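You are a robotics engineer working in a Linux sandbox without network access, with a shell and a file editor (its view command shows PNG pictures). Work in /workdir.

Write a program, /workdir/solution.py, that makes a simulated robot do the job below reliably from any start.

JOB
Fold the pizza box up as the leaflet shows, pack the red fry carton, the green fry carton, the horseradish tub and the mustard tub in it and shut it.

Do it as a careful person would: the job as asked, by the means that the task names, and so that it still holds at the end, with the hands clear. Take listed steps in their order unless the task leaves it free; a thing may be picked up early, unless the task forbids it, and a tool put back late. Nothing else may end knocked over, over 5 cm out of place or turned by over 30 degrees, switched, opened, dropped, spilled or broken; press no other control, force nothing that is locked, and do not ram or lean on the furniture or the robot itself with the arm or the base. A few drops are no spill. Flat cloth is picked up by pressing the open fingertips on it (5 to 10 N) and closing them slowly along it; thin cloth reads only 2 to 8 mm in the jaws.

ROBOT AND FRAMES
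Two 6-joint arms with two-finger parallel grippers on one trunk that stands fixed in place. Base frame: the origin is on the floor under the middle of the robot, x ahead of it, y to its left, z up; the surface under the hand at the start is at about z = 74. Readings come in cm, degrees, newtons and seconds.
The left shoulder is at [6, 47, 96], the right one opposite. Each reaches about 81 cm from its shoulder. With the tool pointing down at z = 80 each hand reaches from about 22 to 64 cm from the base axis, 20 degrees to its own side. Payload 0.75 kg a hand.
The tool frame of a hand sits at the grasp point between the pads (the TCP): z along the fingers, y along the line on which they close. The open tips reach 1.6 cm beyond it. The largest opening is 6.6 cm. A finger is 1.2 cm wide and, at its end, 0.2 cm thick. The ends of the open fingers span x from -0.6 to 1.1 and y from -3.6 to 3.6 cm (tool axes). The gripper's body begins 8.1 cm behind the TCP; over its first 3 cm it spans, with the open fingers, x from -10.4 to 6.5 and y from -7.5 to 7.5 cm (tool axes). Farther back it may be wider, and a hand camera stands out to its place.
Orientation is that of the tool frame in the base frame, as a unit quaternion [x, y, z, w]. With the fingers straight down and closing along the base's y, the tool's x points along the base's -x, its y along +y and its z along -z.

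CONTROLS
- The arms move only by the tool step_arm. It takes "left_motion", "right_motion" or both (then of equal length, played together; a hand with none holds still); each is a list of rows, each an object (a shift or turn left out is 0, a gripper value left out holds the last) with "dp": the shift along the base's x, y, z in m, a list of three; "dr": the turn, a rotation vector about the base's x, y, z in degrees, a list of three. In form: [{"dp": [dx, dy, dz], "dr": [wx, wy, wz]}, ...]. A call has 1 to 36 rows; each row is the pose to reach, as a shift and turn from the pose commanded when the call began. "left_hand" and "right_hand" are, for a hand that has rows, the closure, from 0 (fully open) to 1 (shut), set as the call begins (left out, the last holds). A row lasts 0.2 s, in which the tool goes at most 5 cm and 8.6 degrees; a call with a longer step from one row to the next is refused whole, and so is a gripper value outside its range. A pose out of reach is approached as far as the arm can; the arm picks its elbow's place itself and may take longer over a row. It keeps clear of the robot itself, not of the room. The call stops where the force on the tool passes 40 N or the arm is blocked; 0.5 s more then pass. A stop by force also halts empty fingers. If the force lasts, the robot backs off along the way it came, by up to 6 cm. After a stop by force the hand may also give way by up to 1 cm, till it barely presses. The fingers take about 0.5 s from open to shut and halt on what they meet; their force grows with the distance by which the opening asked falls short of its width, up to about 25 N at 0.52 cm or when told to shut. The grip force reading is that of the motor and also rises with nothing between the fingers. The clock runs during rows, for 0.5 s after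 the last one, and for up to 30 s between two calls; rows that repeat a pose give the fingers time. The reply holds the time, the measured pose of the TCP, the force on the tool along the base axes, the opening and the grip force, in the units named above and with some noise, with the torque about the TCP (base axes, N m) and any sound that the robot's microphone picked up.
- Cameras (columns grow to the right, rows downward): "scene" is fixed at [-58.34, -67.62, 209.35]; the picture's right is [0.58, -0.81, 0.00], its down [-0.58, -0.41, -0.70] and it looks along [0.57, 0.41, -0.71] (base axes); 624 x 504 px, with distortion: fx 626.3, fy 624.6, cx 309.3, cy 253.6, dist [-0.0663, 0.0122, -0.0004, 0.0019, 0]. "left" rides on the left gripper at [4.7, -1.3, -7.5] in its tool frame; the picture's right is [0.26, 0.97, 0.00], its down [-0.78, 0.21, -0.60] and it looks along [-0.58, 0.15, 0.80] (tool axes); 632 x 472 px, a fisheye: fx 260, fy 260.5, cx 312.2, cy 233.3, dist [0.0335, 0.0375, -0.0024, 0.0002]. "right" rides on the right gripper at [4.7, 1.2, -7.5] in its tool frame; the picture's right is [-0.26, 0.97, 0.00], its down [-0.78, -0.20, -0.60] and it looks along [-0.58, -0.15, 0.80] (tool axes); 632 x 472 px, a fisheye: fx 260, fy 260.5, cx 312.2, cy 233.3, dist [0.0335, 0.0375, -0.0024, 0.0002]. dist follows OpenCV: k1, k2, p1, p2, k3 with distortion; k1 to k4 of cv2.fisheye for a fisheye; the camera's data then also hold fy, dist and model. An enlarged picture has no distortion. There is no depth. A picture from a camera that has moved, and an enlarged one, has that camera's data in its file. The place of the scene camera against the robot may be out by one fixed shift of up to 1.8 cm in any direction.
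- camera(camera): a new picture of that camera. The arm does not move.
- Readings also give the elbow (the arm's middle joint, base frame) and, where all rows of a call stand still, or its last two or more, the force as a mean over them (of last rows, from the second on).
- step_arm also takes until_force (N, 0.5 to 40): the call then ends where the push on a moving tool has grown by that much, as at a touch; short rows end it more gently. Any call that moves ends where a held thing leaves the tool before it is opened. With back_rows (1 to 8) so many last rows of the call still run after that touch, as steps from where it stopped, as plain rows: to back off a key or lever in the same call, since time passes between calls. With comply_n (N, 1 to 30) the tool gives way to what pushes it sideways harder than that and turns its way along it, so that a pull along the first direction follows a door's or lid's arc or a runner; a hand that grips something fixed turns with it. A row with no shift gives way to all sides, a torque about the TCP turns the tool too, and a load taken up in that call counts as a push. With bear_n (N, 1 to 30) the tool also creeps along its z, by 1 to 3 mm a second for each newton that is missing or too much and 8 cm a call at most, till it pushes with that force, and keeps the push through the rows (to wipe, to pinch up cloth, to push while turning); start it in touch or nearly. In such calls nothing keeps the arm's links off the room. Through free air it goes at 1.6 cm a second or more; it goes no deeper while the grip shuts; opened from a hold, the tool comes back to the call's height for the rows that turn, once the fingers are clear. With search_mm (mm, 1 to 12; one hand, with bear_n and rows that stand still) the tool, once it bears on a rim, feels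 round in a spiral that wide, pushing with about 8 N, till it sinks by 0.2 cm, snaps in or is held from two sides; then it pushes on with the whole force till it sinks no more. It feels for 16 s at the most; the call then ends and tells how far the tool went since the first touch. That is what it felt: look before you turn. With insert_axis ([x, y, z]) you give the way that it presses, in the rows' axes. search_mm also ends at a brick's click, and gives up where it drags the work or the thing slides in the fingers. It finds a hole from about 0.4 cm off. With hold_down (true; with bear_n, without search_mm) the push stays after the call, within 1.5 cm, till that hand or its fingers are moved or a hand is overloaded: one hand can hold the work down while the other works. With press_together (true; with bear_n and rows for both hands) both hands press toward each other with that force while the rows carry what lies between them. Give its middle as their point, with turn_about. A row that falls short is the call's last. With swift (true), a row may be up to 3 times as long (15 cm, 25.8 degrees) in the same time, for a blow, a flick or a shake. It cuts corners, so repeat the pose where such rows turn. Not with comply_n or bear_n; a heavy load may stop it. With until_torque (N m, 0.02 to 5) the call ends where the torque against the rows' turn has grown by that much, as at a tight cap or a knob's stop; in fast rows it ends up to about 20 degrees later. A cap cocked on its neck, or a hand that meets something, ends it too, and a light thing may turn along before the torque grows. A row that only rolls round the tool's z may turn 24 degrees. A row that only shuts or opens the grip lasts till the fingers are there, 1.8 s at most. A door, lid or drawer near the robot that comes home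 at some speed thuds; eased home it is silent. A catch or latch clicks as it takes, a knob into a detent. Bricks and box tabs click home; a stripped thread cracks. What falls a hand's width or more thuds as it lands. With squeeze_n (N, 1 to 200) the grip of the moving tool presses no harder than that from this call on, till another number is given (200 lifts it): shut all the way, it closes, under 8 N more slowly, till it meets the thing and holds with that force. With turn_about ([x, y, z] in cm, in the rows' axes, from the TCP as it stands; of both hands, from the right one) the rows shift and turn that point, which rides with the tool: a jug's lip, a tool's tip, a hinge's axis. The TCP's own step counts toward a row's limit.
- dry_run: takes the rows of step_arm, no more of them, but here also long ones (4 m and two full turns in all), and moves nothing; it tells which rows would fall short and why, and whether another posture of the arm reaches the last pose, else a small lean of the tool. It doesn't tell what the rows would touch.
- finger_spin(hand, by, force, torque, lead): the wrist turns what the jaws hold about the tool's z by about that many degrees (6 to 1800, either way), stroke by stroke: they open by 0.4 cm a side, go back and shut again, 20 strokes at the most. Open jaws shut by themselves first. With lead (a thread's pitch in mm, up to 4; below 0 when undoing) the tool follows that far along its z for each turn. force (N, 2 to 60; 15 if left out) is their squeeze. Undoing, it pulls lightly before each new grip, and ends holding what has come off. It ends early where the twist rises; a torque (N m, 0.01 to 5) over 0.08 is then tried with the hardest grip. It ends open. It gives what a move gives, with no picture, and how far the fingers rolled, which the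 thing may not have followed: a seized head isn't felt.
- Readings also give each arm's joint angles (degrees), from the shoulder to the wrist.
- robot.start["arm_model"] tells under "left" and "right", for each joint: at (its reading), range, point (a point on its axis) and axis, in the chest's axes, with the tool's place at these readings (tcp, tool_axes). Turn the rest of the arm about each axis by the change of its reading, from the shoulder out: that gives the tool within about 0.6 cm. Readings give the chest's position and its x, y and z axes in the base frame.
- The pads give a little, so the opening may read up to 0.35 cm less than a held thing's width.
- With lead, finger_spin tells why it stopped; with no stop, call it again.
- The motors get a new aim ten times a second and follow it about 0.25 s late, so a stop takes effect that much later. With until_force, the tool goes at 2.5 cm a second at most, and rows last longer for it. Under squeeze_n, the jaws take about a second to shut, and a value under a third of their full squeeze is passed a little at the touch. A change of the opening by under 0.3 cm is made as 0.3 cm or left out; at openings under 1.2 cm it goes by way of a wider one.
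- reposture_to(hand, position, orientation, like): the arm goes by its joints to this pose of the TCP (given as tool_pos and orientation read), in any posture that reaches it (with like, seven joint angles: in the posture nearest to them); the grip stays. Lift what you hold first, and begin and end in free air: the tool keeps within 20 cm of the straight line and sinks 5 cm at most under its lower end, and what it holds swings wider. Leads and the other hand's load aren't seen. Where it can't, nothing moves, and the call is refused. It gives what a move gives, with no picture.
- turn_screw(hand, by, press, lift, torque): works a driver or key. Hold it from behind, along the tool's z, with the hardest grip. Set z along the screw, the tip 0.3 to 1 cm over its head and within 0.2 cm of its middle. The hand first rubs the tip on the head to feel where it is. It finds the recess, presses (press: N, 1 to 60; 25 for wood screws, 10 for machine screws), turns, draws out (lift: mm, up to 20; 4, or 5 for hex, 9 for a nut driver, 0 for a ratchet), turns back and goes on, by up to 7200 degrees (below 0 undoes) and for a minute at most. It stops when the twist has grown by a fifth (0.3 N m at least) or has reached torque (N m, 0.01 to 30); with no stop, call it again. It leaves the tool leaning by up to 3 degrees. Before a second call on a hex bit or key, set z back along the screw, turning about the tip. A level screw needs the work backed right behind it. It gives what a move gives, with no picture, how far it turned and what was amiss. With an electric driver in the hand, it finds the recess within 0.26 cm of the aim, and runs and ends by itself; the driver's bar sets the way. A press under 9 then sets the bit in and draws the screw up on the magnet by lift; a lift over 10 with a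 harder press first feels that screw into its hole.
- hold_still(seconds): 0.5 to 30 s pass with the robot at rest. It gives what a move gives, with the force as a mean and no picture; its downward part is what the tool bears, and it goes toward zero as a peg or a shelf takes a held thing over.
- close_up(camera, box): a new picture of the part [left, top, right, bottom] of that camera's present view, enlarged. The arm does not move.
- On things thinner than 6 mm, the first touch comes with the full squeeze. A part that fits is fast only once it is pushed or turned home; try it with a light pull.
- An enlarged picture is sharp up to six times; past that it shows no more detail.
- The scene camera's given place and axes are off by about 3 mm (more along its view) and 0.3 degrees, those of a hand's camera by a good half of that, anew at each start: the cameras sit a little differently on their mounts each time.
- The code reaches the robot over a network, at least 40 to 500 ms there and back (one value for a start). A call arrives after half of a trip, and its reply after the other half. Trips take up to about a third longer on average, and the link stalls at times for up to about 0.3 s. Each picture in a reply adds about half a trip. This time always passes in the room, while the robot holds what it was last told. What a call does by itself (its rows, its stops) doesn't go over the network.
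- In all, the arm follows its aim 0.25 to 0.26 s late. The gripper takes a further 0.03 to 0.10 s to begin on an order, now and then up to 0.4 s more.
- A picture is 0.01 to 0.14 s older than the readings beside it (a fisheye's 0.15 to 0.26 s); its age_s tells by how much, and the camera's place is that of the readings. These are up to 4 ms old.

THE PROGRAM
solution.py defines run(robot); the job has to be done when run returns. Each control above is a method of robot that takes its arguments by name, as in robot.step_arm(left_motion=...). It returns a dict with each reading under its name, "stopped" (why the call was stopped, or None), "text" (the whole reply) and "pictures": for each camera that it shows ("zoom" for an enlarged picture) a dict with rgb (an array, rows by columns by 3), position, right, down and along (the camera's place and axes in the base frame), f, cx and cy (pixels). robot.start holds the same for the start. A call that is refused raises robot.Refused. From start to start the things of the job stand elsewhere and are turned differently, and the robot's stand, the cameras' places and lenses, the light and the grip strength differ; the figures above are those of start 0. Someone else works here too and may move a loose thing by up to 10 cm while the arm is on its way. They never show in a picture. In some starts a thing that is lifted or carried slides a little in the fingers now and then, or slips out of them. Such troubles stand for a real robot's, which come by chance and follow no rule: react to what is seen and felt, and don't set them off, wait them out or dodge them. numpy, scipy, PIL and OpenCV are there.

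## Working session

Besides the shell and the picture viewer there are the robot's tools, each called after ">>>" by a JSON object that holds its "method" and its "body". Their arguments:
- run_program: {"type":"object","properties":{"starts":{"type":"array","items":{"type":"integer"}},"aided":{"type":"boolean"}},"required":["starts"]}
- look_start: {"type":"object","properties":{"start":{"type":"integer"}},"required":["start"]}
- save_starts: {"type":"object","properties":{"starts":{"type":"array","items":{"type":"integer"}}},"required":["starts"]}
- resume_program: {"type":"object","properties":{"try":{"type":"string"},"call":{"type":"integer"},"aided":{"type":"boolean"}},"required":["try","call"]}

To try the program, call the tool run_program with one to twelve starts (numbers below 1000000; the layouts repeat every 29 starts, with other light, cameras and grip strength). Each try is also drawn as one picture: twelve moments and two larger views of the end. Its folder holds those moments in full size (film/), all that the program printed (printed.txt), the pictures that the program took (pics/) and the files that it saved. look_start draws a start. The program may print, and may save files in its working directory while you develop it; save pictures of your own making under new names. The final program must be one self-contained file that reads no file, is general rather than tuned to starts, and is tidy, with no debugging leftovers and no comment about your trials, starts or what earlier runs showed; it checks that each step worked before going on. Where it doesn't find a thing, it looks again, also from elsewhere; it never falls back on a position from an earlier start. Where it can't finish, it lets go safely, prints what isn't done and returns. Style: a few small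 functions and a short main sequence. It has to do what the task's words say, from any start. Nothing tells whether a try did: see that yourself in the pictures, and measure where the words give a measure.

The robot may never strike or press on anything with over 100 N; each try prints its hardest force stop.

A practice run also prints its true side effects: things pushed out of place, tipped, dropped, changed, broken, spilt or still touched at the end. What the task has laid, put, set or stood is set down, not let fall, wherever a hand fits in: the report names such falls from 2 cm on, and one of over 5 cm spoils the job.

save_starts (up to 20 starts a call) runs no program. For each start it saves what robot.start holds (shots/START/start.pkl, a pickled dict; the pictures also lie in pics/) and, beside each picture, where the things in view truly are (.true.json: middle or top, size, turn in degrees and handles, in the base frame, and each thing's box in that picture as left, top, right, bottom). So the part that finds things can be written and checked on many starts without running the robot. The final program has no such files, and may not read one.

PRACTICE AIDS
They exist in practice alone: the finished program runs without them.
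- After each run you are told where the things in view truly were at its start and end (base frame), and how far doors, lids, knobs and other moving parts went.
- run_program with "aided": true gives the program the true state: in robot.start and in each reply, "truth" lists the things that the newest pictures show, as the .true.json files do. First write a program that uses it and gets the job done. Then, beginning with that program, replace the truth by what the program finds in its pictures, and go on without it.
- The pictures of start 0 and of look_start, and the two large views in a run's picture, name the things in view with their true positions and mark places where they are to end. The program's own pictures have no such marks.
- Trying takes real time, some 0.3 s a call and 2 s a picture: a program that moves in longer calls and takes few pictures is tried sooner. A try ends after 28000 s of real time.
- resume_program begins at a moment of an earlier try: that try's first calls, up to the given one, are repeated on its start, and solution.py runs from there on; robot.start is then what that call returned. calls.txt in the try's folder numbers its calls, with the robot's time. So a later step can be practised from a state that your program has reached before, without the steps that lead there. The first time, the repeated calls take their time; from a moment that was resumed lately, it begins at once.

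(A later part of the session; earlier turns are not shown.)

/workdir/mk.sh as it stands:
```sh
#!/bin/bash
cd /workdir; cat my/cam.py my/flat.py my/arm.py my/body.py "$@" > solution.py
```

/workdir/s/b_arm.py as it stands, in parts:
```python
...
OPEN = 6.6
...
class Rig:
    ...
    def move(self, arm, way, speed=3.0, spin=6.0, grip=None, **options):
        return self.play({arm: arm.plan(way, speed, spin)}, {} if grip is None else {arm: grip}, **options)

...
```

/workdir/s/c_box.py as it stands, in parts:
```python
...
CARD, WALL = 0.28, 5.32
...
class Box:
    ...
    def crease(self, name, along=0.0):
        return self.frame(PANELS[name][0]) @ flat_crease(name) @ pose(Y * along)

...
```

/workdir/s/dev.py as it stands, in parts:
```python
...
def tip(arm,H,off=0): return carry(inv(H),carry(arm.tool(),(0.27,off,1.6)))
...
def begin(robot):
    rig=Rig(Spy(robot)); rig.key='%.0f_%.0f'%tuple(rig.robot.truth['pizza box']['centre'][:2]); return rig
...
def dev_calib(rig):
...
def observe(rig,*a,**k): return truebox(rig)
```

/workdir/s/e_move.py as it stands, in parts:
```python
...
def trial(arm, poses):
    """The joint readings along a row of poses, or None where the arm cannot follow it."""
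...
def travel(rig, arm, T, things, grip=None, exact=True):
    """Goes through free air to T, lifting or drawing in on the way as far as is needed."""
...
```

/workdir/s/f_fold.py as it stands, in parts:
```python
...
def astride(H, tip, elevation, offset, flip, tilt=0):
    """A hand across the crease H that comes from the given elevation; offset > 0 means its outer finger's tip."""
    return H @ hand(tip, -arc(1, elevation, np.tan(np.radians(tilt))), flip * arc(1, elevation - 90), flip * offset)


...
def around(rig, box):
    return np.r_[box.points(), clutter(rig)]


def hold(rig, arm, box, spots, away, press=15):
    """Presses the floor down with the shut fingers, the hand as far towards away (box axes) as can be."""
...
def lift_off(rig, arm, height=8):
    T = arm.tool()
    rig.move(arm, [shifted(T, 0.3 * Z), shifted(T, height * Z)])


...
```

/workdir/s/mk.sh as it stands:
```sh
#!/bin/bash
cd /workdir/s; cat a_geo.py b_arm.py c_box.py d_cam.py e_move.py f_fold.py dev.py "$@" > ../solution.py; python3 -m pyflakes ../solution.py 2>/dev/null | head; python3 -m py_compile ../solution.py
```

View /workdir/s/a.png

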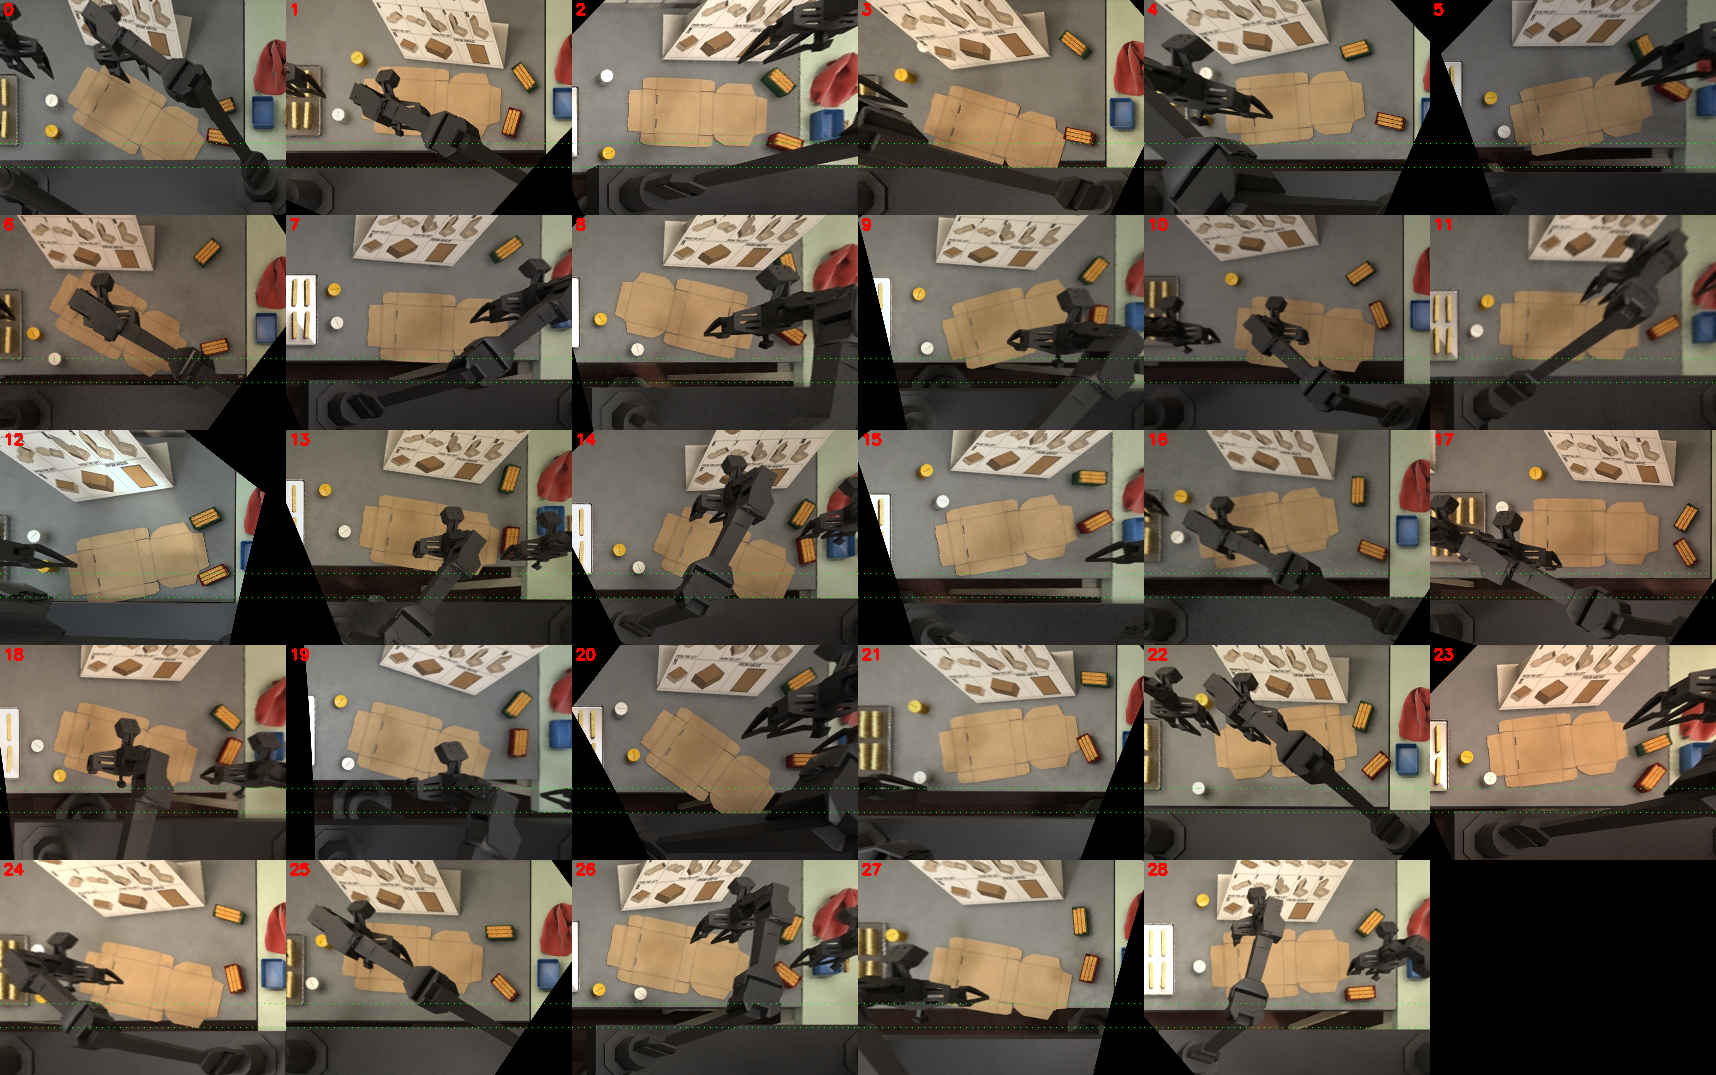

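>>> {"method": "run_program", "body": {"starts": [5,7,24], "aided": true}}

```text
start 5: the program ran to its end; ended at 159 s after 65 calls; force stops 0; side effects: fry box is still touched; picture: runs/031_start5/film.png
truly, at the start (base frame, cm): pizza box middle [41.1, 10.1, 74.1], turned -168.0 degrees; red fry carton middle [51.9, -34.3, 75.2], turned -29.0 degrees; pizza box inside top [41.2, 9.9, 74.3], turned -168.0 degrees; green fry carton middle [68.0, -22.2, 75.2], turned 116.0 degrees; horseradish tub middle [34.0, 35.9, 75.3], turned -116.0 degrees; mustard tub middle [47.6, 41.4, 75.3], turned 103.0 degrees; pizza box front wall middle [38.6, 22.1, 74.1], turned to -0.0 degrees (shut 90.0, open 0.0); pizza box wall top middle [38.0, 25.1, 74.1], turned to -0.0 degrees (shut 90.0, open 0.0); pizza box inner wall middle [37.4, 27.9, 74.1], turned to -0.0 degrees (shut 90.0, open 0.0); pizza box left front ear middle [50.2, 24.5, 74.1], turned to -0.0 degrees (shut 90.0, open 0.0); pizza box right front ear middle [27.1, 19.6, 74.1], turned to -0.0 degrees (shut 90.0, open 0.0); pizza box right back ear middle [32.1, -4.3, 74.1], turned to 0.0 degrees (shut 90.0, open 0.0); pizza box left side middle [52.7, 12.5, 74.1], turned to 0.0 degrees (shut 90.0, open 0.0); pizza box right lid wing middle [35.6, -16.1, 74.1], turned to 0.0 degrees (shut 90.0, open 0.0); pizza box right side middle [29.6, 7.6, 74.1], turned to 0.0 degrees (shut 90.0, open 0.0); pizza box back wall middle [43.7, -2.0, 74.1], turned to -0.0 degrees (shut 90.0, open 0.0)
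truly, at the end (base frame, cm): pizza box middle [41.4, 10.1, 74.1], turned -169.0 degrees; red fry carton middle [51.9, -34.3, 75.2], turned -29.0 degrees; pizza box inside top [41.4, 10.0, 74.3], turned -169.0 degrees; green fry carton middle [68.0, -22.2, 75.2], turned 116.0 degrees; horseradish tub middle [34.0, 35.9, 75.3], turned -116.0 degrees; mustard tub middle [47.6, 41.4, 75.3], turned 103.0 degrees; pizza box back wall middle [43.8, -2.0, 74.1], turned to 0.1 degrees (shut 90.0, open 0.0); pizza box front wall middle [39.0, 22.2, 74.2], turned to 0.3 degrees (shut 90.0, open 0.0); pizza box left front ear middle [50.6, 24.4, 74.2], turned to -0.0 degrees (shut 90.0, open 0.0); pizza box right back ear middle [33.7, -3.8, 76.7], turned to -16.1 degrees (shut 90.0, open 0.0); pizza box wall top middle [38.4, 25.1, 74.2], turned to -0.0 degrees (shut 90.0, open 0.0); pizza box right side middle [32.2, 8.3, 76.8], turned to 83.6 degrees (shut 90.0, open 0.0); pizza box left back ear middle [55.4, 0.4, 74.2], turned to 0.4 degrees (shut 90.0, open 0.0); pizza box inner wall middle [37.9, 28.0, 74.2], turned to -0.0 degrees (shut 90.0, open 0.0); pizza box right front ear middle [33.2, 18.2, 77.1], turned to 85.5 degrees (shut 90.0, open 0.0); pizza box left side middle [53.0, 12.4, 74.2], turned to 0.1 degrees (shut 90.0, open 0.0)
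truly, parts that move: pizza box front wall turns from 90 (shut) to 0 (open) degrees: -0 at the start, -0 to 0.4 on the way, 0.3 at the end; pizza box wall top turns from 90 (shut) to 0 (open) degrees: -0 at the start, -0 to -0 on the way, -0 at the end; pizza box inner wall turns from 90 (shut) to 0 (open) degrees: -0 at the start, -0 to -0 on the way, -0 at the end; pizza box left front ear turns from 90 (shut) to 0 (open) degrees: -0 at the start, -0 to 0.1 on the way, -0 at the end; pizza box right front ear turns from 90 (shut) to 0 (open) degrees: -0 at the start, -39 to 153.7 on the way, 85.5 at the end; pizza box right back ear turns from 90 (shut) to 0 (open) degrees: 0 at the start, -39 to 0.1 on the way, -16.1 at the end; pizza box left side turns from 90 (shut) to 0 (open) degrees: 0 at the start, 0 to 0.1 on the way, 0.1 at the end; pizza box right lid wing turns from 90 (shut) to 0 (open) degrees: 0 at the start, 0 to 0 on the way, 0 at the end
left [-0.15  0.83 -0.48 -1.27  1.27  0.07 -0.01 -0.18  0.36  0.07  0.1  -0.11 -0.07 -0.   -0.01]
right [ 0.7   0.51 -0.11 -3.25  0.98  0.21  0.13  0.32  0.06  0.19  0.06 -0.01 -0.05  0.08  0.04]
saved c 41_10 at call 9
hold ((0, 6), 90, 35, 1)
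[13 29s] held | 41.1 10.1 74.1 -168.0 
side 1 -5 1 0
[17 44s] pry 104 6.05 | 41.2 10.1 74.1 -168.0  S+=19
[20 52s] pry 130 5.66 | 41.2 10.1 74.1 -168.0  S+=52
[21 56s] pried | 41.2 10.1 74.1 -168.0  S+=24
[25 61s] sweep 60 [ 2.97 -0.14  3.47] | 41.3 10.1 74.1 -169.0  S+=57
[26 63s] sweep 110 [-1.67 -0.18  4.21] | 41.4 10.1 74.1 -169.0  S+=111
[27 65s] sweep 153 [-3.81 -0.19  2.7 ] | 41.4 10.1 74.1 -169.0  S+=144 FE+=-18 BE+=-18
[28 68s] top [-4.01 -0.18  2.38] | 41.4 10.1 74.1 -169.0  S+=150 FE+=-39 BE+=-39
[29 70s] side up | 41.4 10.1 74.1 -169.0  S+=83 FE+=-16 BE+=-16
side -1 -7 1 10
[35 86s] pry 104 4.63 | 41.4 10.1 74.1 -169.0  S+=83 FE+=-16 BE+=-16
[38 95s] pry 130 4.38 | 41.4 10.1 74.1 -169.0  S+=83 FE+=-16 BE+=-16
[39 99s] pried | 41.4 10.1 74.1 -169.0  S+=83 FE+=-16 BE+=-16
[43 104s] sweep 60 [0.91 0.06 0.4 ] | 41.4 10.1 74.1 -169.0  S+=83 FE+=-16 BE+=-16
[44 106s] sweep 110 [-3.76  0.15  0.81] | 41.4 10.1 74.1 -169.0  S+=83 FE+=-16 BE+=-16
[45 108s] sweep 153 [-4.78  0.22  0.16] | 41.4 10.1 74.1 -169.0  S+=83 FE+=-16 BE+=-16
[46 111s] top [-4.77  0.22  0.21] | 41.4 10.1 74.1 -169.0  S+=83 FE+=-16 BE+=-16
[47 113s] side up | 41.4 10.1 74.1 -169.0  S+=83 FE+=-16 BE+=-16
saved s 41_10 at call 47
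[52 126s] ear pinched 0.25 | 41.4 10.1 74.1 -169.0  S+=91 BE+=-16
[53 134s] ear top 0.29 | 41.4 10.1 74.1 -169.0  S+=85 FE+=154 BE+=-16
[55 138s] ear in | 41.4 10.1 74.1 -169.0  S+=84 FE+=86 BE+=-16
[60 147s] ear pinched 0.0 | 41.4 10.1 74.1 -169.0  S+=84 FE+=86 BE+=-16
[61 154s] ear top 0.0 | 41.4 10.1 74.1 -169.0  S+=84 FE+=86 BE+=-16
[63 158s] ear in | 41.4 10.1 74.1 -169.0  S+=84 FE+=86 BE+=-16
saved e 41_10 at call 63

start 7: the program crashed; ended at 92 s after 38 calls; force stops 0; side effects: fry box is still touched; fry box left side is still touched; picture: runs/031_start7/film.png
truly, at the start (base frame, cm): pizza box middle [41.7, 9.4, 74.1], turned 177.0 degrees; red fry carton middle [42.0, -34.7, 75.2], turned 66.0 degrees; pizza box inside top [41.7, 9.3, 74.3], turned 177.0 degrees; green fry carton middle [73.6, -26.4, 75.2], turned -144.0 degrees; horseradish tub middle [42.8, 44.9, 75.3], turned 29.0 degrees; mustard tub middle [56.5, 46.0, 75.3], turned 98.0 degrees; pizza box right lid wing middle [29.8, -14.5, 74.1], turned to 0.0 degrees (shut 90.0, open 0.0); pizza box lid middle [40.6, -14.7, 74.1], turned to 0.0 degrees (shut 90.0, open 0.0); pizza box right back ear middle [29.4, -2.3, 74.1], turned to 0.0 degrees (shut 90.0, open 0.0); pizza box back wall middle [41.2, -2.9, 74.1], turned to -0.0 degrees (shut 90.0, open 0.0); pizza box right front ear middle [30.5, 22.2, 74.1], turned to -0.0 degrees (shut 90.0, open 0.0); pizza box right side middle [29.9, 10.0, 74.1], turned to 0.0 degrees (shut 90.0, open 0.0); pizza box lid flap middle [40.1, -26.0, 74.1], turned to 0.0 degrees (shut 90.0, open 0.0); pizza box front wall middle [42.3, 21.8, 74.1], turned to -0.0 degrees (shut 90.0, open 0.0); pizza box left lid wing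 middle [51.4, -15.5, 74.1], turned to 0.0 degrees (shut 90.0, open 0.0); pizza box wall top middle [42.4, 24.7, 74.1], turned to -0.0 degrees (shut 90.0, open 0.0)
truly, at the end (base frame, cm): pizza box middle [42.1, 9.4, 74.1], turned 177.0 degrees; red fry carton middle [42.0, -34.7, 75.2], turned 66.0 degrees; pizza box inside top [42.1, 9.3, 74.3], turned 177.0 degrees; green fry carton middle [73.6, -26.4, 75.2], turned -144.0 degrees; horseradish tub middle [42.8, 44.9, 75.3], turned 29.0 degrees; mustard tub middle [56.5, 46.0, 75.3], turned 98.0 degrees; pizza box left side middle [53.9, 8.8, 74.2], turned to 0.1 degrees (shut 90.0, open 0.0); pizza box back wall middle [41.4, -2.9, 74.1], turned to 0.1 degrees (shut 90.0, open 0.0); pizza box left front ear middle [54.5, 21.0, 74.2], turned to -0.0 degrees (shut 90.0, open 0.0); pizza box right back ear middle [31.3, -2.2, 76.7], turned to -11.9 degrees (shut 90.0, open 0.0); pizza box right side middle [32.6, 10.0, 76.8], turned to 82.8 degrees (shut 90.0, open 0.0); pizza box left back ear middle [53.2, -3.5, 74.2], turned to 0.1 degrees (shut 90.0, open 0.0); pizza box front wall middle [42.8, 21.7, 74.2], turned to 0.0 degrees (shut 90.0, open 0.0); pizza box wall top middle [42.9, 24.7, 74.2], turned to -0.0 degrees (shut 90.0, open 0.0); pizza box lid middle [40.7, -14.7, 74.2], turned to -0.1 degrees (shut 90.0, open 0.0); pizza box inner wall middle [43.1, 27.7, 74.2], turned to -0.0 degrees (shut 90.0, open 0.0)
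truly, parts that move: pizza box right lid wing turns from 90 (shut) to 0 (open) degrees: 0 at the start, 0 to 0 on the way, 0 at the end; pizza box lid turns from 90 (shut) to 0 (open) degrees: 0 at the start, -0.1 to 0 on the way, -0.1 at the end; pizza box right back ear turns from 90 (shut) to 0 (open) degrees: 0 at the start, -29.1 to 0.1 on the way, -11.9 at the end; pizza box back wall turns from 90 (shut) to 0 (open) degrees: -0 at the start, -0 to 0.1 on the way, 0.1 at the end; pizza box right front ear turns from 90 (shut) to 0 (open) degrees: -0 at the start, -29.1 to -0 on the way, -11.9 at the end; pizza box right side turns from 90 (shut) to 0 (open) degrees: 0 at the start, 0 to 147.3 on the way, 82.8 at the end; pizza box lid flap turns from 90 (shut) to 0 (open) degrees: 0 at the start, 0 to 0 on the way, 0 at the end; pizza box front wall turns from 90 (shut) to 0 (open) degrees: -0 at the start, -0 to -0 on the way, 0 at the end
left [ 0.55  0.35 -0.34 -1.29  1.09  2.27  0.4   0.06 -0.    0.07 -0.01  0.08 -0.18 -0.05 -0.05]
right [ 0.85 -0.25 -0.09 -2.73  1.45 -1.46  0.16  0.34 -0.01 -0.15  0.04  0.01 -0.01  0.09  0.08]
saved c 42_9 at call 9
hold ((0, 6), 90, 35, 1)
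[13 31s] held | 41.7 9.5 74.1 177.0 
side 1 -5 1 0
[18 47s] pry 104 5.73 | 41.7 9.5 74.1 177.0  S+=18
[21 56s] pry 130 5.36 | 41.8 9.5 74.1 177.0  S+=48
[22 59s] pried | 41.8 9.5 74.1 177.0  S+=21
[26 65s] sweep 60 [ 3.06 -0.14  3.43] | 42.0 9.4 74.1 177.0  S+=52
[27 67s] sweep 110 [-1.83 -0.06  4.34] | 42.1 9.4 74.1 177.0  S+=110
[28 69s] sweep 153 [-4.05 -0.07  2.72] | 42.1 9.4 74.1 177.0  S+=143 FE+=-16 BE+=-16
[29 72s] top [-4.28 -0.08  2.51] | 42.1 9.4 74.1 177.0  S+=147 FE+=-29 BE+=-29
[30 75s] side up | 42.1 9.4 74.1 177.0  S+=83 FE+=-12 BE+=-12
side -1 -3 -1 15
[36 88s] pry 104 4.74 | 42.1 9.4 74.1 177.0  S+=83 FE+=-12 BE+=-12
Traceback (most recent call last):
  File "solution.py", line 592, in run
    for s in (1,-1): raise_side(rig,L,s)
                     ~~~~~~~~~~^^^^^^^^^
  File "solution.py", line 472, in raise_side
    pry(rig, arm, H, WALL, flip, tilt)
    ~~~^^^^^^^^^^^^^^^^^^^^^^^^^^^^^^^
  File "solution.py", line 451, in pry
    rig.move(arm, rock(87, top, arm.width), speed=2, spin=5, rest=8)
    ~~~~~~~~^^^^^^^^^^^^^^^^^^^^^^^^^^^^^^^^^^^^^^^^^^^^^^^^^^^^^^^^
  File "solution.py", line 212, in move
    return self.play({arm: arm.plan(way, speed, spin)}, {} if grip is None else {arm: grip}, **options)
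                           ~~~~~~~~^^^^^^^^^^^^^^^^^^
  File "solution.py", line 152, in plan
    raise Failed(f'the {self.name} arm cannot reach {T[:3, 3].round()}')
<run_path>.Failed: the left arm cannot reach [52. 13. 77.]

start 24: the program crashed; ended at 65 s after 30 calls; force stops 1, the hardest at 40 N; side effects: fry box is still touched; picture: runs/031_start24/film.png
truly, at the start (base frame, cm): pizza box middle [39.2, 9.2, 74.1], turned 168.0 degrees; red fry carton middle [39.9, -34.8, 75.2], turned -78.0 degrees; pizza box inside top [39.2, 9.0, 74.3], turned 168.0 degrees; green fry carton middle [66.6, -32.6, 75.2], turned 164.0 degrees; horseradish tub middle [51.6, 45.3, 75.3], turned 72.0 degrees; mustard tub middle [32.6, 43.8, 75.3], turned -73.0 degrees; pizza box lid middle [34.0, -14.4, 74.1], turned to 0.0 degrees (shut 90.0, open 0.0); pizza box back wall middle [36.6, -2.9, 74.1], turned to -0.0 degrees (shut 90.0, open 0.0); pizza box right lid wing middle [23.4, -12.4, 74.1], turned to 0.0 degrees (shut 90.0, open 0.0); pizza box right back ear middle [25.1, -0.2, 74.1], turned to 0.0 degrees (shut 90.0, open 0.0); pizza box left lid wing middle [44.5, -17.1, 74.1], turned to 0.0 degrees (shut 90.0, open 0.0); pizza box left back ear middle [48.1, -5.3, 74.1], turned to 0.0 degrees (shut 90.0, open 0.0); pizza box inner wall middle [43.2, 27.0, 74.1], turned to -0.0 degrees (shut 90.0, open 0.0); pizza box wall top middle [42.5, 24.1, 74.1], turned to -0.0 degrees (shut 90.0, open 0.0); pizza box lid flap middle [31.6, -25.5, 74.1], turned to 0.0 degrees (shut 90.0, open 0.0); pizza box front wall middle [41.9, 21.2, 74.1], turned to -0.0 degrees (shut 90.0, open 0.0)
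truly, at the end (base frame, cm): pizza box middle [40.6, 8.3, 74.1], turned 163.0 degrees; red fry carton middle [39.9, -34.8, 75.2], turned -78.0 degrees; pizza box inside top [40.5, 8.1, 74.3], turned 163.0 degrees; green fry carton middle [66.6, -32.6, 75.2], turned 164.0 degrees; horseradish tub middle [51.6, 45.3, 75.3], turned 72.0 degrees; mustard tub middle [32.6, 43.8, 75.3], turned -73.0 degrees; pizza box back wall middle [36.9, -3.5, 74.1], turned to 0.0 degrees (shut 90.0, open 0.0); pizza box right back ear middle [25.8, 0.0, 75.0], turned to 0.1 degrees (shut 90.0, open 0.0); pizza box right front ear middle [33.0, 23.4, 75.0], turned to 0.0 degrees (shut 90.0, open 0.0); pizza box right side middle [29.4, 11.7, 75.0], turned to 18.6 degrees (shut 90.0, open 0.0); pizza box front wall middle [44.2, 20.0, 74.2], turned to 0.0 degrees (shut 90.0, open 0.0); pizza box wall top middle [45.1, 22.9, 74.2], turned to -0.0 degrees (shut 90.0, open 0.0); pizza box inner wall middle [46.0, 25.7, 74.2], turned to -0.0 degrees (shut 90.0, open 0.0); pizza box left back ear middle [48.2, -6.9, 74.2], turned to 0.1 degrees (shut 90.0, open 0.0); pizza box left side middle [51.8, 4.8, 74.2], turned to 0.0 degrees (shut 90.0, open 0.0); pizza box lid middle [33.4, -14.8, 74.1], turned to -0.0 degrees (shut 90.0, open 0.0)
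truly, parts that move: pizza box lid turns from 90 (shut) to 0 (open) degrees: 0 at the start, -0.1 to 0 on the way, -0 at the end; pizza box back wall turns from 90 (shut) to 0 (open) degrees: -0 at the start, -0 to 0.1 on the way, 0 at the end; pizza box right lid wing turns from 90 (shut) to 0 (open) degrees: 0 at the start, 0 to 0 on the way, 0 at the end; pizza box right back ear turns from 90 (shut) to 0 (open) degrees: 0 at the start, 0 to 0.1 on the way, 0.1 at the end; pizza box left lid wing turns from 90 (shut) to 0 (open) degrees: 0 at the start, 0 to 0 on the way, 0 at the end; pizza box left back ear turns from 90 (shut) to 0 (open) degrees: 0 at the start, 0 to 0.1 on the way, 0.1 at the end; pizza box inner wall turns from 90 (shut) to 0 (open) degrees: -0 at the start, -0 to -0 on the way, -0 at the end; pizza box wall top turns from 90 (shut) to 0 (open) degrees: -0 at the start, -0 to -0 on the way, -0 at the end
left [-0.5   0.6  -0.31  0.45 -1.28 -2.05 -0.75  0.    0.29 -0.06  0.01 -0.04  0.19 -0.07 -0.04]
right [ 0.06 -0.1  -0.25  1.31  0.54  2.05  0.48 -0.37 -0.24  0.17  0.08  0.16 -0.11  0.11  0.06]
saved c 39_9 at call 9
hold ((3, 6), 60, 15, 1)
[13 25s] held | 39.2 9.2 74.1 168.0 
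side 1 -7 1 0
[18 41s] pry 104 4.54 | 39.2 9.2 74.1 168.0 
STOP stopped in row 14 (left hand): the force on the tool passed its limit at 40 N (the readings are from after the
[21 48s] pry 130 4.76 | 39.4 9.0 74.1 167.0  S+=17
[22 51s] pried | 39.6 8.8 74.1 166.0  S+=17
[26 56s] sweep 60 [ 1.9  -0.15  3.74] | 40.6 8.3 74.2 163.0  S+=19
[27 58s] sweep 110 [-2.29 -0.68  4.15] | 40.6 8.3 74.2 163.0  S+=19
[28 60s] sweep 153 [-4.35 -0.62  1.6 ] | 40.6 8.3 74.1 163.0  S+=19
[29 63s] top [-4.41 -0.58  1.63] | 40.6 8.3 74.1 163.0  S+=19
[30 65s] side up | 40.6 8.3 74.1 163.0  S+=19
Traceback (most recent call last):
  File "solution.py", line 592, in run
    for s in (1,-1): raise_side(rig,L,s)
                     ~~~~~~~~~~^^^^^^^^^
  File "solution.py", line 467, in raise_side
    _, (along, flip, tilt) = choose(rig, [arm], list(product((-7, -5, -3), FLIPS, range(-20, 21, 5))), poses, around(rig, box),
                             ~~~~~~^^^^^^^^^^^^^^^^^^^^^^^^^^^^^^^^^^^^^^^^^^^^^^^^^^^^^^^^^^^^^^^^^^^^^^^^^^^^^^^^^^^^^^^^^^^^
  File "solution.py", line 354, in choose
    raise Failed('no posture reaches the work')
<run_path>.Failed: no posture reaches the work
```

```bash
cd /workdir/s && cat > x2.py <<'E'
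def run(robot):
    rig=begin(robot); L,R=rig.arms
    dev_calib(rig)
    hold(rig,R,observe(rig),[(0,4),(3,4),(0,6),(3,6)],Y)
    for s,along,flip,tilt,e in [(1,-7,1,0,87),(1,-7,1,0,85),(1,-7,1,10,87),(1,-7,1,-10,87),(-1,-7,1,10,87),(-1,-7,1,10,84),(-1,-7,-1,10,87),(-1,-7,1,20,87),(-1,-7,-1,20,87),(-1,-7,1,20,84)]:
        box=observe(rig); H=box.crease(('side',s),along*s)
        at=lambda height=CARD/2,w=OPEN: astride(H,np.array([WALL+0.6-OPEN,0,height]),e,-w/2,flip,tilt)
        if trial(L,[at(),at(3)]) is None: continue
        try: travel(rig,L,at(2),around(rig,box),grip=OPEN)
        except Failed: continue
        rig.move(L,[at(0.5),(at(),-15*Z)],speed=1)
        a,b=tip(L,H,-flip*3.3),tip(L,H,flip*3.3); F=H[:3,:3].T@L.force
        rig.move(L,[(at(w=6.1),-15*Z)],grip=4.6,squeeze_n=7.5,rest=6)
        print(s,flip,tilt,e,a,b,F.round(),'gap',L.width,tip(L,H,flip*L.width/2))
        rig.move(L,[at(),at(),at(1),at(3)],grip=OPEN)
    lift_off(rig,R)
E
./mk.sh x2.py
```

```text
(no output)
```

>>> {"method": "run_program", "body": {"starts": [5,24,9], "aided": true}}

```text
start 5: the program ran to its end; ended at 154 s after 70 calls; force stops 0; side effects: none; picture: runs/032_start5/film.png
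truly, at the start (base frame, cm): pizza box middle [41.1, 10.1, 74.1], turned -168.0 degrees; red fry carton middle [51.9, -34.3, 75.2], turned -29.0 degrees; pizza box inside top [41.2, 9.9, 74.3], turned -168.0 degrees; green fry carton middle [68.0, -22.2, 75.2], turned 116.0 degrees; horseradish tub middle [34.0, 35.9, 75.3], turned -116.0 degrees; mustard tub middle [47.6, 41.4, 75.3], turned 103.0 degrees; pizza box front wall middle [38.6, 22.1, 74.1], turned to -0.0 degrees (shut 90.0, open 0.0); pizza box wall top middle [38.0, 25.1, 74.1], turned to -0.0 degrees (shut 90.0, open 0.0); pizza box inner wall middle [37.4, 27.9, 74.1], turned to -0.0 degrees (shut 90.0, open 0.0); pizza box left front ear middle [50.2, 24.5, 74.1], turned to -0.0 degrees (shut 90.0, open 0.0); pizza box right front ear middle [27.1, 19.6, 74.1], turned to -0.0 degrees (shut 90.0, open 0.0); pizza box right back ear middle [32.1, -4.3, 74.1], turned to 0.0 degrees (shut 90.0, open 0.0); pizza box left side middle [52.7, 12.5, 74.1], turned to 0.0 degrees (shut 90.0, open 0.0); pizza box right lid wing middle [35.6, -16.1, 74.1], turned to 0.0 degrees (shut 90.0, open 0.0); pizza box right side middle [29.6, 7.6, 74.1], turned to 0.0 degrees (shut 90.0, open 0.0); pizza box back wall middle [43.7, -2.0, 74.1], turned to -0.0 degrees (shut 90.0, open 0.0)
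truly, at the end (base frame, cm): pizza box middle [41.2, 10.1, 74.1], turned -168.0 degrees; red fry carton middle [51.9, -34.3, 75.2], turned -29.0 degrees; pizza box inside top [41.2, 9.9, 74.3], turned -168.0 degrees; green fry carton middle [68.0, -22.2, 75.2], turned 116.0 degrees; horseradish tub middle [34.0, 35.9, 75.3], turned -116.0 degrees; mustard tub middle [47.6, 41.4, 75.3], turned 103.0 degrees; pizza box left front ear middle [50.2, 24.5, 74.2], turned to -0.0 degrees (shut 90.0, open 0.0); pizza box left side middle [52.7, 12.5, 74.2], turned to 0.1 degrees (shut 90.0, open 0.0); pizza box back wall middle [43.7, -2.0, 74.2], turned to 0.0 degrees (shut 90.0, open 0.0); pizza box front wall middle [38.6, 22.1, 74.2], turned to 0.1 degrees (shut 90.0, open 0.0); pizza box wall top middle [38.0, 25.1, 74.2], turned to -0.0 degrees (shut 90.0, open 0.0); pizza box right back ear middle [32.1, -4.4, 74.2], turned to 0.1 degrees (shut 90.0, open 0.0); pizza box left back ear middle [55.2, 0.5, 74.2], turned to 0.1 degrees (shut 90.0, open 0.0); pizza box right side middle [29.6, 7.6, 74.2], turned to 0.8 degrees (shut 90.0, open 0.0); pizza box inner wall middle [37.4, 27.9, 74.2], turned to -0.0 degrees (shut 90.0, open 0.0); pizza box lid middle [46.1, -13.5, 74.2], turned to -0.0 degrees (shut 90.0, open 0.0)
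truly, parts that move: pizza box front wall turns from 90 (shut) to 0 (open) degrees: -0 at the start, -0 to 0.1 on the way, 0.1 at the end; pizza box wall top turns from 90 (shut) to 0 (open) degrees: -0 at the start, -0 to -0 on the way, -0 at the end; pizza box inner wall turns from 90 (shut) to 0 (open) degrees: -0 at the start, -0 to -0 on the way, -0 at the end; pizza box left front ear turns from 90 (shut) to 0 (open) degrees: -0 at the start, -0 to -0 on the way, -0 at the end; pizza box right front ear turns from 90 (shut) to 0 (open) degrees: -0 at the start, -0 to -0 on the way, 0 at the end; pizza box right back ear turns from 90 (shut) to 0 (open) degrees: 0 at the start, 0 to 0.1 on the way, 0.1 at the end; pizza box left side turns from 90 (shut) to 0 (open) degrees: 0 at the start, 0 to 0.3 on the way, 0.1 at the end; pizza box right lid wing turns from 90 (shut) to 0 (open) degrees: 0 at the start, 0 to 0 on the way, 0 at the end
left [-0.11  0.77 -0.43 -1.27  1.26  0.15  0.01 -0.17  0.35  0.08  0.1  -0.11 -0.07 -0.   -0.01]
right [ 0.69  0.5  -0.05 -3.17  0.94  0.23  0.15  0.29  0.09  0.22  0.07  0.01 -0.05  0.08  0.03]
hold ((0, 6), 90, 35, 1)
1 1 0 87 [-0.69  0.14  0.25] [ 5.9   0.13 -0.13] [ 1. -3. 18.] gap 6.06 [ 5.36  0.06 -0.12]
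1 1 0 85 [-0.51 -0.47  0.19] [ 6.07 -0.47 -0.41] [ 0. -1. 22.] gap 5.98 [ 5.45 -0.42 -0.29]
1 1 10 87 [-0.54  0.02  0.33] [ 6.05  0.06 -0.02] [ 3. -6. 26.] gap 5.96 [5.44 0.08 0.  ]
1 1 -10 87 [-0.6  -0.06  0.34] [ 5.99 -0.15 -0.01] [ 1. -3. 20.] gap 6.03 [ 5.46 -0.19  0.03]
-1 1 10 87 [-0.81  0.02  0.09] [ 5.78 -0.07 -0.21] [ 3. -3. 19.] gap 5.88 [ 5.13 -0.03 -0.14]
-1 1 10 84 [-0.55  0.08  0.38] [ 6.03 -0.05 -0.19] [-6.  2. 23.] gap 4.8 [ 5.58 -0.01 -0.1 ]
-1 -1 10 87 [-0.81  0.07  0.15] [ 5.79 -0.01 -0.15] [ 2. -2. 16.] gap 5.99 [ 5.24 -0.   -0.18]
-1 1 20 87 [-0.56  0.12  0.25] [ 6.04  0.02 -0.03] [-9.  6. 20.] gap 5.67 [5.14 0.03 0.02]
-1 -1 20 87 [-0.65  0.19  0.19] [ 5.94  0.03 -0.11] [-8.  5. 20.] gap 5.71 [ 5.13  0.07 -0.13]
-1 1 20 84 [-0.71  0.26  0.5 ] [ 5.86  0.1  -0.09] [-15.   8.  28.] gap 4.76 [ 5.65  0.12 -0.01]

start 24: the program ran to its end; ended at 150 s after 70 calls; force stops 0; side effects: none; picture: runs/032_start24/film.png
truly, at the start (base frame, cm): pizza box middle [39.2, 9.2, 74.1], turned 168.0 degrees; red fry carton middle [39.9, -34.8, 75.2], turned -78.0 degrees; pizza box inside top [39.2, 9.0, 74.3], turned 168.0 degrees; green fry carton middle [66.6, -32.6, 75.2], turned 164.0 degrees; horseradish tub middle [51.6, 45.3, 75.3], turned 72.0 degrees; mustard tub middle [32.6, 43.8, 75.3], turned -73.0 degrees; pizza box lid middle [34.0, -14.4, 74.1], turned to 0.0 degrees (shut 90.0, open 0.0); pizza box back wall middle [36.6, -2.9, 74.1], turned to -0.0 degrees (shut 90.0, open 0.0); pizza box right lid wing middle [23.4, -12.4, 74.1], turned to 0.0 degrees (shut 90.0, open 0.0); pizza box right back ear middle [25.1, -0.2, 74.1], turned to 0.0 degrees (shut 90.0, open 0.0); pizza box left lid wing middle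 [44.5, -17.1, 74.1], turned to 0.0 degrees (shut 90.0, open 0.0); pizza box left back ear middle [48.1, -5.3, 74.1], turned to 0.0 degrees (shut 90.0, open 0.0); pizza box inner wall middle [43.2, 27.0, 74.1], turned to -0.0 degrees (shut 90.0, open 0.0); pizza box wall top middle [42.5, 24.1, 74.1], turned to -0.0 degrees (shut 90.0, open 0.0); pizza box lid flap middle [31.6, -25.5, 74.1], turned to 0.0 degrees (shut 90.0, open 0.0); pizza box front wall middle [41.9, 21.2, 74.1], turned to -0.0 degrees (shut 90.0, open 0.0)
truly, at the end (base frame, cm): pizza box middle [39.3, 9.1, 74.1], turned 167.0 degrees; red fry carton middle [39.9, -34.8, 75.2], turned -78.0 degrees; pizza box inside top [39.2, 8.9, 74.3], turned 167.0 degrees; green fry carton middle [66.6, -32.6, 75.2], turned 164.0 degrees; horseradish tub middle [51.6, 45.3, 75.3], turned 72.0 degrees; mustard tub middle [32.6, 43.8, 75.3], turned -73.0 degrees; pizza box left front ear middle [53.5, 18.4, 74.2], turned to 0.0 degrees (shut 90.0, open 0.0); pizza box left side middle [50.8, 6.4, 74.2], turned to 0.0 degrees (shut 90.0, open 0.0); pizza box back wall middle [36.5, -2.9, 74.1], turned to 0.0 degrees (shut 90.0, open 0.0); pizza box front wall middle [42.0, 21.1, 74.2], turned to 0.1 degrees (shut 90.0, open 0.0); pizza box right back ear middle [25.0, -0.2, 74.2], turned to 0.1 degrees (shut 90.0, open 0.0); pizza box right side middle [27.7, 11.7, 74.2], turned to 0.1 degrees (shut 90.0, open 0.0); pizza box wall top middle [42.7, 24.0, 74.2], turned to -0.0 degrees (shut 90.0, open 0.0); pizza box inner wall middle [43.3, 26.9, 74.2], turned to -0.0 degrees (shut 90.0, open 0.0); pizza box left back ear middle [48.0, -5.5, 74.2], turned to 0.1 degrees (shut 90.0, open 0.0); pizza box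 lid middle [33.9, -14.4, 74.1], turned to -0.0 degrees (shut 90.0, open 0.0)
truly, parts that move: pizza box lid turns from 90 (shut) to 0 (open) degrees: 0 at the start, -0.1 to 0 on the way, -0 at the end; pizza box back wall turns from 90 (shut) to 0 (open) degrees: -0 at the start, -0 to 0.1 on the way, 0 at the end; pizza box right lid wing turns from 90 (shut) to 0 (open) degrees: 0 at the start, 0 to 0 on the way, 0 at the end; pizza box right back ear turns from 90 (shut) to 0 (open) degrees: 0 at the start, 0 to 0.1 on the way, 0.1 at the end; pizza box left lid wing turns from 90 (shut) to 0 (open) degrees: 0 at the start, 0 to 0 on the way, 0 at the end; pizza box left back ear turns from 90 (shut) to 0 (open) degrees: 0 at the start, 0 to 0.1 on the way, 0.1 at the end; pizza box inner wall turns from 90 (shut) to 0 (open) degrees: -0 at the start, -0 to -0 on the way, -0 at the end; pizza box wall top turns from 90 (shut) to 0 (open) degrees: -0 at the start, -0 to -0 on the way, -0 at the end
left [-0.46  0.46 -0.25  0.45 -1.22 -2.02 -0.69 -0.03  0.24 -0.05 -0.   -0.05  0.19 -0.04 -0.02]
right [ 0.13 -0.25 -0.12  1.31  0.57  2.15  0.57 -0.36 -0.32  0.17  0.07  0.12 -0.11  0.09  0.05]
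hold ((3, 6), 60, 15, 1)
1 1 0 87 [-0.6  -0.05  0.28] [ 6.   -0.   -0.03] [ 4. -6. 24.] gap 6.3 [ 6.01 -0.04 -0.07]
1 1 0 85 [-0.96  0.02  0.56] [ 5.6   0.08 -0.07] [ 1. -0. 26.] gap 4.9 [ 5.57  0.12 -0.03]
1 1 10 87 [-0.73  0.07  0.42] [5.86 0.12 0.05] [ 0. -3. 24.] gap 5.96 [5.86 0.11 0.01]
1 1 -10 87 [-0.63 -0.04  0.34] [ 5.96 -0.05  0.01] [ 9. -7. 30.] gap 6.24 [ 5.91 -0.05  0.04]
-1 1 10 87 [-0.78  0.16  0.17] [ 5.81  0.08 -0.16] [-7.  1. 19.] gap 5.71 [ 5.12  0.1  -0.06]
-1 1 10 84 [-0.51  0.06  0.45] [ 6.06 -0.01 -0.18] [-11.   2.  25.] gap 5.04 [ 5.75  0.   -0.16]
-1 -1 10 87 [-0.79  0.11  0.12] [ 5.8   0.1  -0.21] [-11.   2.  20.] gap 5.8 [ 5.21  0.2  -0.12]
-1 1 20 87 [-0.61  0.14  0.29] [5.99 0.02 0.01] [ 2. -2. 20.] gap 5.71 [ 5.09  0.03 -0.06]
-1 -1 20 87 [-0.62  0.31  0.15] [ 5.98  0.17 -0.16] [-9.  3. 22.] gap 5.66 [5.15 0.08 0.03]
-1 1 20 84 [-0.42  0.35  0.46] [ 6.16  0.24 -0.04] [-7.  2. 18.] gap 5.32 [ 5.59  0.41 -0.06]

start 9: the program ran to its end; ended at 172 s after 74 calls; force stops 0; side effects: none; picture: runs/032_start9/film.png
truly, at the start (base frame, cm): pizza box middle [42.6, 8.4, 74.1], turned -165.0 degrees; red fry carton middle [46.0, -33.6, 75.2], turned 81.0 degrees; pizza box inside top [42.6, 8.2, 74.3], turned -165.0 degrees; green fry carton middle [66.2, -31.8, 75.2], turned -130.0 degrees; horseradish tub middle [34.1, 37.7, 75.3], turned -53.0 degrees; mustard tub middle [56.4, 41.0, 75.3], turned -22.0 degrees; pizza box right back ear middle [34.3, -6.5, 74.1], turned to 0.0 degrees (shut 90.0, open 0.0); pizza box wall top middle [38.6, 23.2, 74.1], turned to -0.0 degrees (shut 90.0, open 0.0); pizza box front wall middle [39.4, 20.3, 74.1], turned to -0.0 degrees (shut 90.0, open 0.0); pizza box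 inner wall middle [37.9, 26.0, 74.1], turned to -0.0 degrees (shut 90.0, open 0.0); pizza box right front ear middle [28.0, 17.2, 74.1], turned to -0.0 degrees (shut 90.0, open 0.0); pizza box right side middle [31.2, 5.4, 74.1], turned to 0.0 degrees (shut 90.0, open 0.0); pizza box right lid wing middle [38.4, -18.0, 74.1], turned to 0.0 degrees (shut 90.0, open 0.0); pizza box back wall middle [45.7, -3.5, 74.1], turned to -0.0 degrees (shut 90.0, open 0.0); pizza box left front ear middle [50.8, 23.3, 74.1], turned to -0.0 degrees (shut 90.0, open 0.0); pizza box lid middle [48.8, -14.9, 74.1], turned to 0.0 degrees (shut 90.0, open 0.0)
truly, at the end (base frame, cm): pizza box middle [42.7, 8.4, 74.1], turned -165.0 degrees; red fry carton middle [46.0, -33.6, 75.2], turned 81.0 degrees; pizza box inside top [42.7, 8.3, 74.3], turned -165.0 degrees; green fry carton middle [66.2, -31.8, 75.2], turned -130.0 degrees; horseradish tub middle [34.1, 37.7, 75.3], turned -53.0 degrees; mustard tub middle [56.4, 41.0, 75.3], turned -22.0 degrees; pizza box left front ear middle [51.0, 23.3, 74.2], turned to -0.0 degrees (shut 90.0, open 0.0); pizza box left side middle [54.1, 11.5, 74.2], turned to 0.1 degrees (shut 90.0, open 0.0); pizza box back wall middle [45.9, -3.5, 74.2], turned to 0.0 degrees (shut 90.0, open 0.0); pizza box front wall middle [39.5, 20.3, 74.2], turned to 0.0 degrees (shut 90.0, open 0.0); pizza box wall top middle [38.8, 23.2, 74.2], turned to -0.0 degrees (shut 90.0, open 0.0); pizza box right back ear middle [34.4, -6.4, 74.2], turned to 0.1 degrees (shut 90.0, open 0.0); pizza box left back ear middle [57.3, -0.4, 74.2], turned to 0.1 degrees (shut 90.0, open 0.0); pizza box right side middle [31.3, 5.4, 74.2], turned to 0.5 degrees (shut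 90.0, open 0.0); pizza box inner wall middle [38.0, 26.1, 74.2], turned to -0.0 degrees (shut 90.0, open 0.0); pizza box lid middle [48.9, -14.9, 74.2], turned to -0.0 degrees (shut 90.0, open 0.0)
truly, parts that move: pizza box right back ear turns from 90 (shut) to 0 (open) degrees: 0 at the start, 0 to 0.1 on the way, 0.1 at the end; pizza box wall top turns from 90 (shut) to 0 (open) degrees: -0 at the start, -0 to -0 on the way, -0 at the end; pizza box front wall turns from 90 (shut) to 0 (open) degrees: -0 at the start, -0 to 0.1 on the way, 0 at the end; pizza box inner wall turns from 90 (shut) to 0 (open) degrees: -0 at the start, -0 to -0 on the way, -0 at the end; pizza box right front ear turns from 90 (shut) to 0 (open) degrees: -0 at the start, -0 to -0 on the way, 0 at the end; pizza box right side turns from 90 (shut) to 0 (open) degrees: 0 at the start, 0 to 0.5 on the way, 0.5 at the end; pizza box right lid wing turns from 90 (shut) to 0 (open) degrees: 0 at the start, 0 to 0 on the way, 0 at the end; pizza box back wall turns from 90 (shut) to 0 (open) degrees: -0 at the start, -0 to 0.1 on the way, 0 at the end
left [ 0.34  0.51 -0.34 -2.86 -2.46 -2.2  -1.13 -0.56 -0.02  0.03  0.13  0.04 -0.18  0.08  0.06]
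right [ 0.04  0.16 -0.28  0.39  3.62  0.6   1.23 -0.21 -0.14  0.01  0.07  0.17 -0.15 -0.08 -0.06]
hold ((0, 6), 90, 35, 1)
1 1 0 87 [-0.58 -0.34  0.07] [ 6.01 -0.31 -0.31] [ 2. -4. 19.] gap 5.85 [ 5.28 -0.28 -0.3 ]
1 1 0 85 [-0.44 -0.07  0.1 ] [ 6.14 -0.01 -0.47] [ 1. -6. 18.] gap 5.7 [ 5.19 -0.09 -0.4 ]
1 1 10 87 [-0.65 -0.26  0.19] [ 5.94 -0.23 -0.2 ] [ 0. -3. 24.] gap 5.88 [ 5.23 -0.29 -0.19]
1 1 -10 87 [-0.63 -0.46  0.15] [ 5.96 -0.51 -0.18] [ 1. -4. 19.] gap 5.8 [ 5.21 -0.49 -0.16]
-1 1 10 87 [-0.78  0.24 -0.  ] [ 5.81  0.15 -0.29] [-8.  5. 22.] gap 5.9 [ 5.26  0.19 -0.26]
-1 1 10 84 [-0.72  0.07  0.32] [ 5.86 -0.08 -0.22] [-2.  0. 23.] gap 4.67 [ 5.51  0.07 -0.2 ]
-1 -1 10 87 [-0.65  0.5  -0.02] [ 5.94  0.43 -0.31] [-3.  3. 18.] gap 5.83 [ 5.3   0.39 -0.22]
-1 1 20 87 [-0.76  0.3   0.04] [ 5.84  0.2  -0.22] [-6.  3. 21.] gap 5.92 [ 5.24  0.18 -0.12]
-1 -1 20 87 [-0.81  0.14  0.06] [ 5.79 -0.01 -0.2 ] [-2.  3. 18.] gap 6.05 [ 5.24 -0.03 -0.11]
-1 1 20 84 [-0.25  0.37  0.32] [ 6.33  0.2  -0.19] [-9.  4. 22.] gap 4.72 [ 5.48  0.34 -0.13]
```

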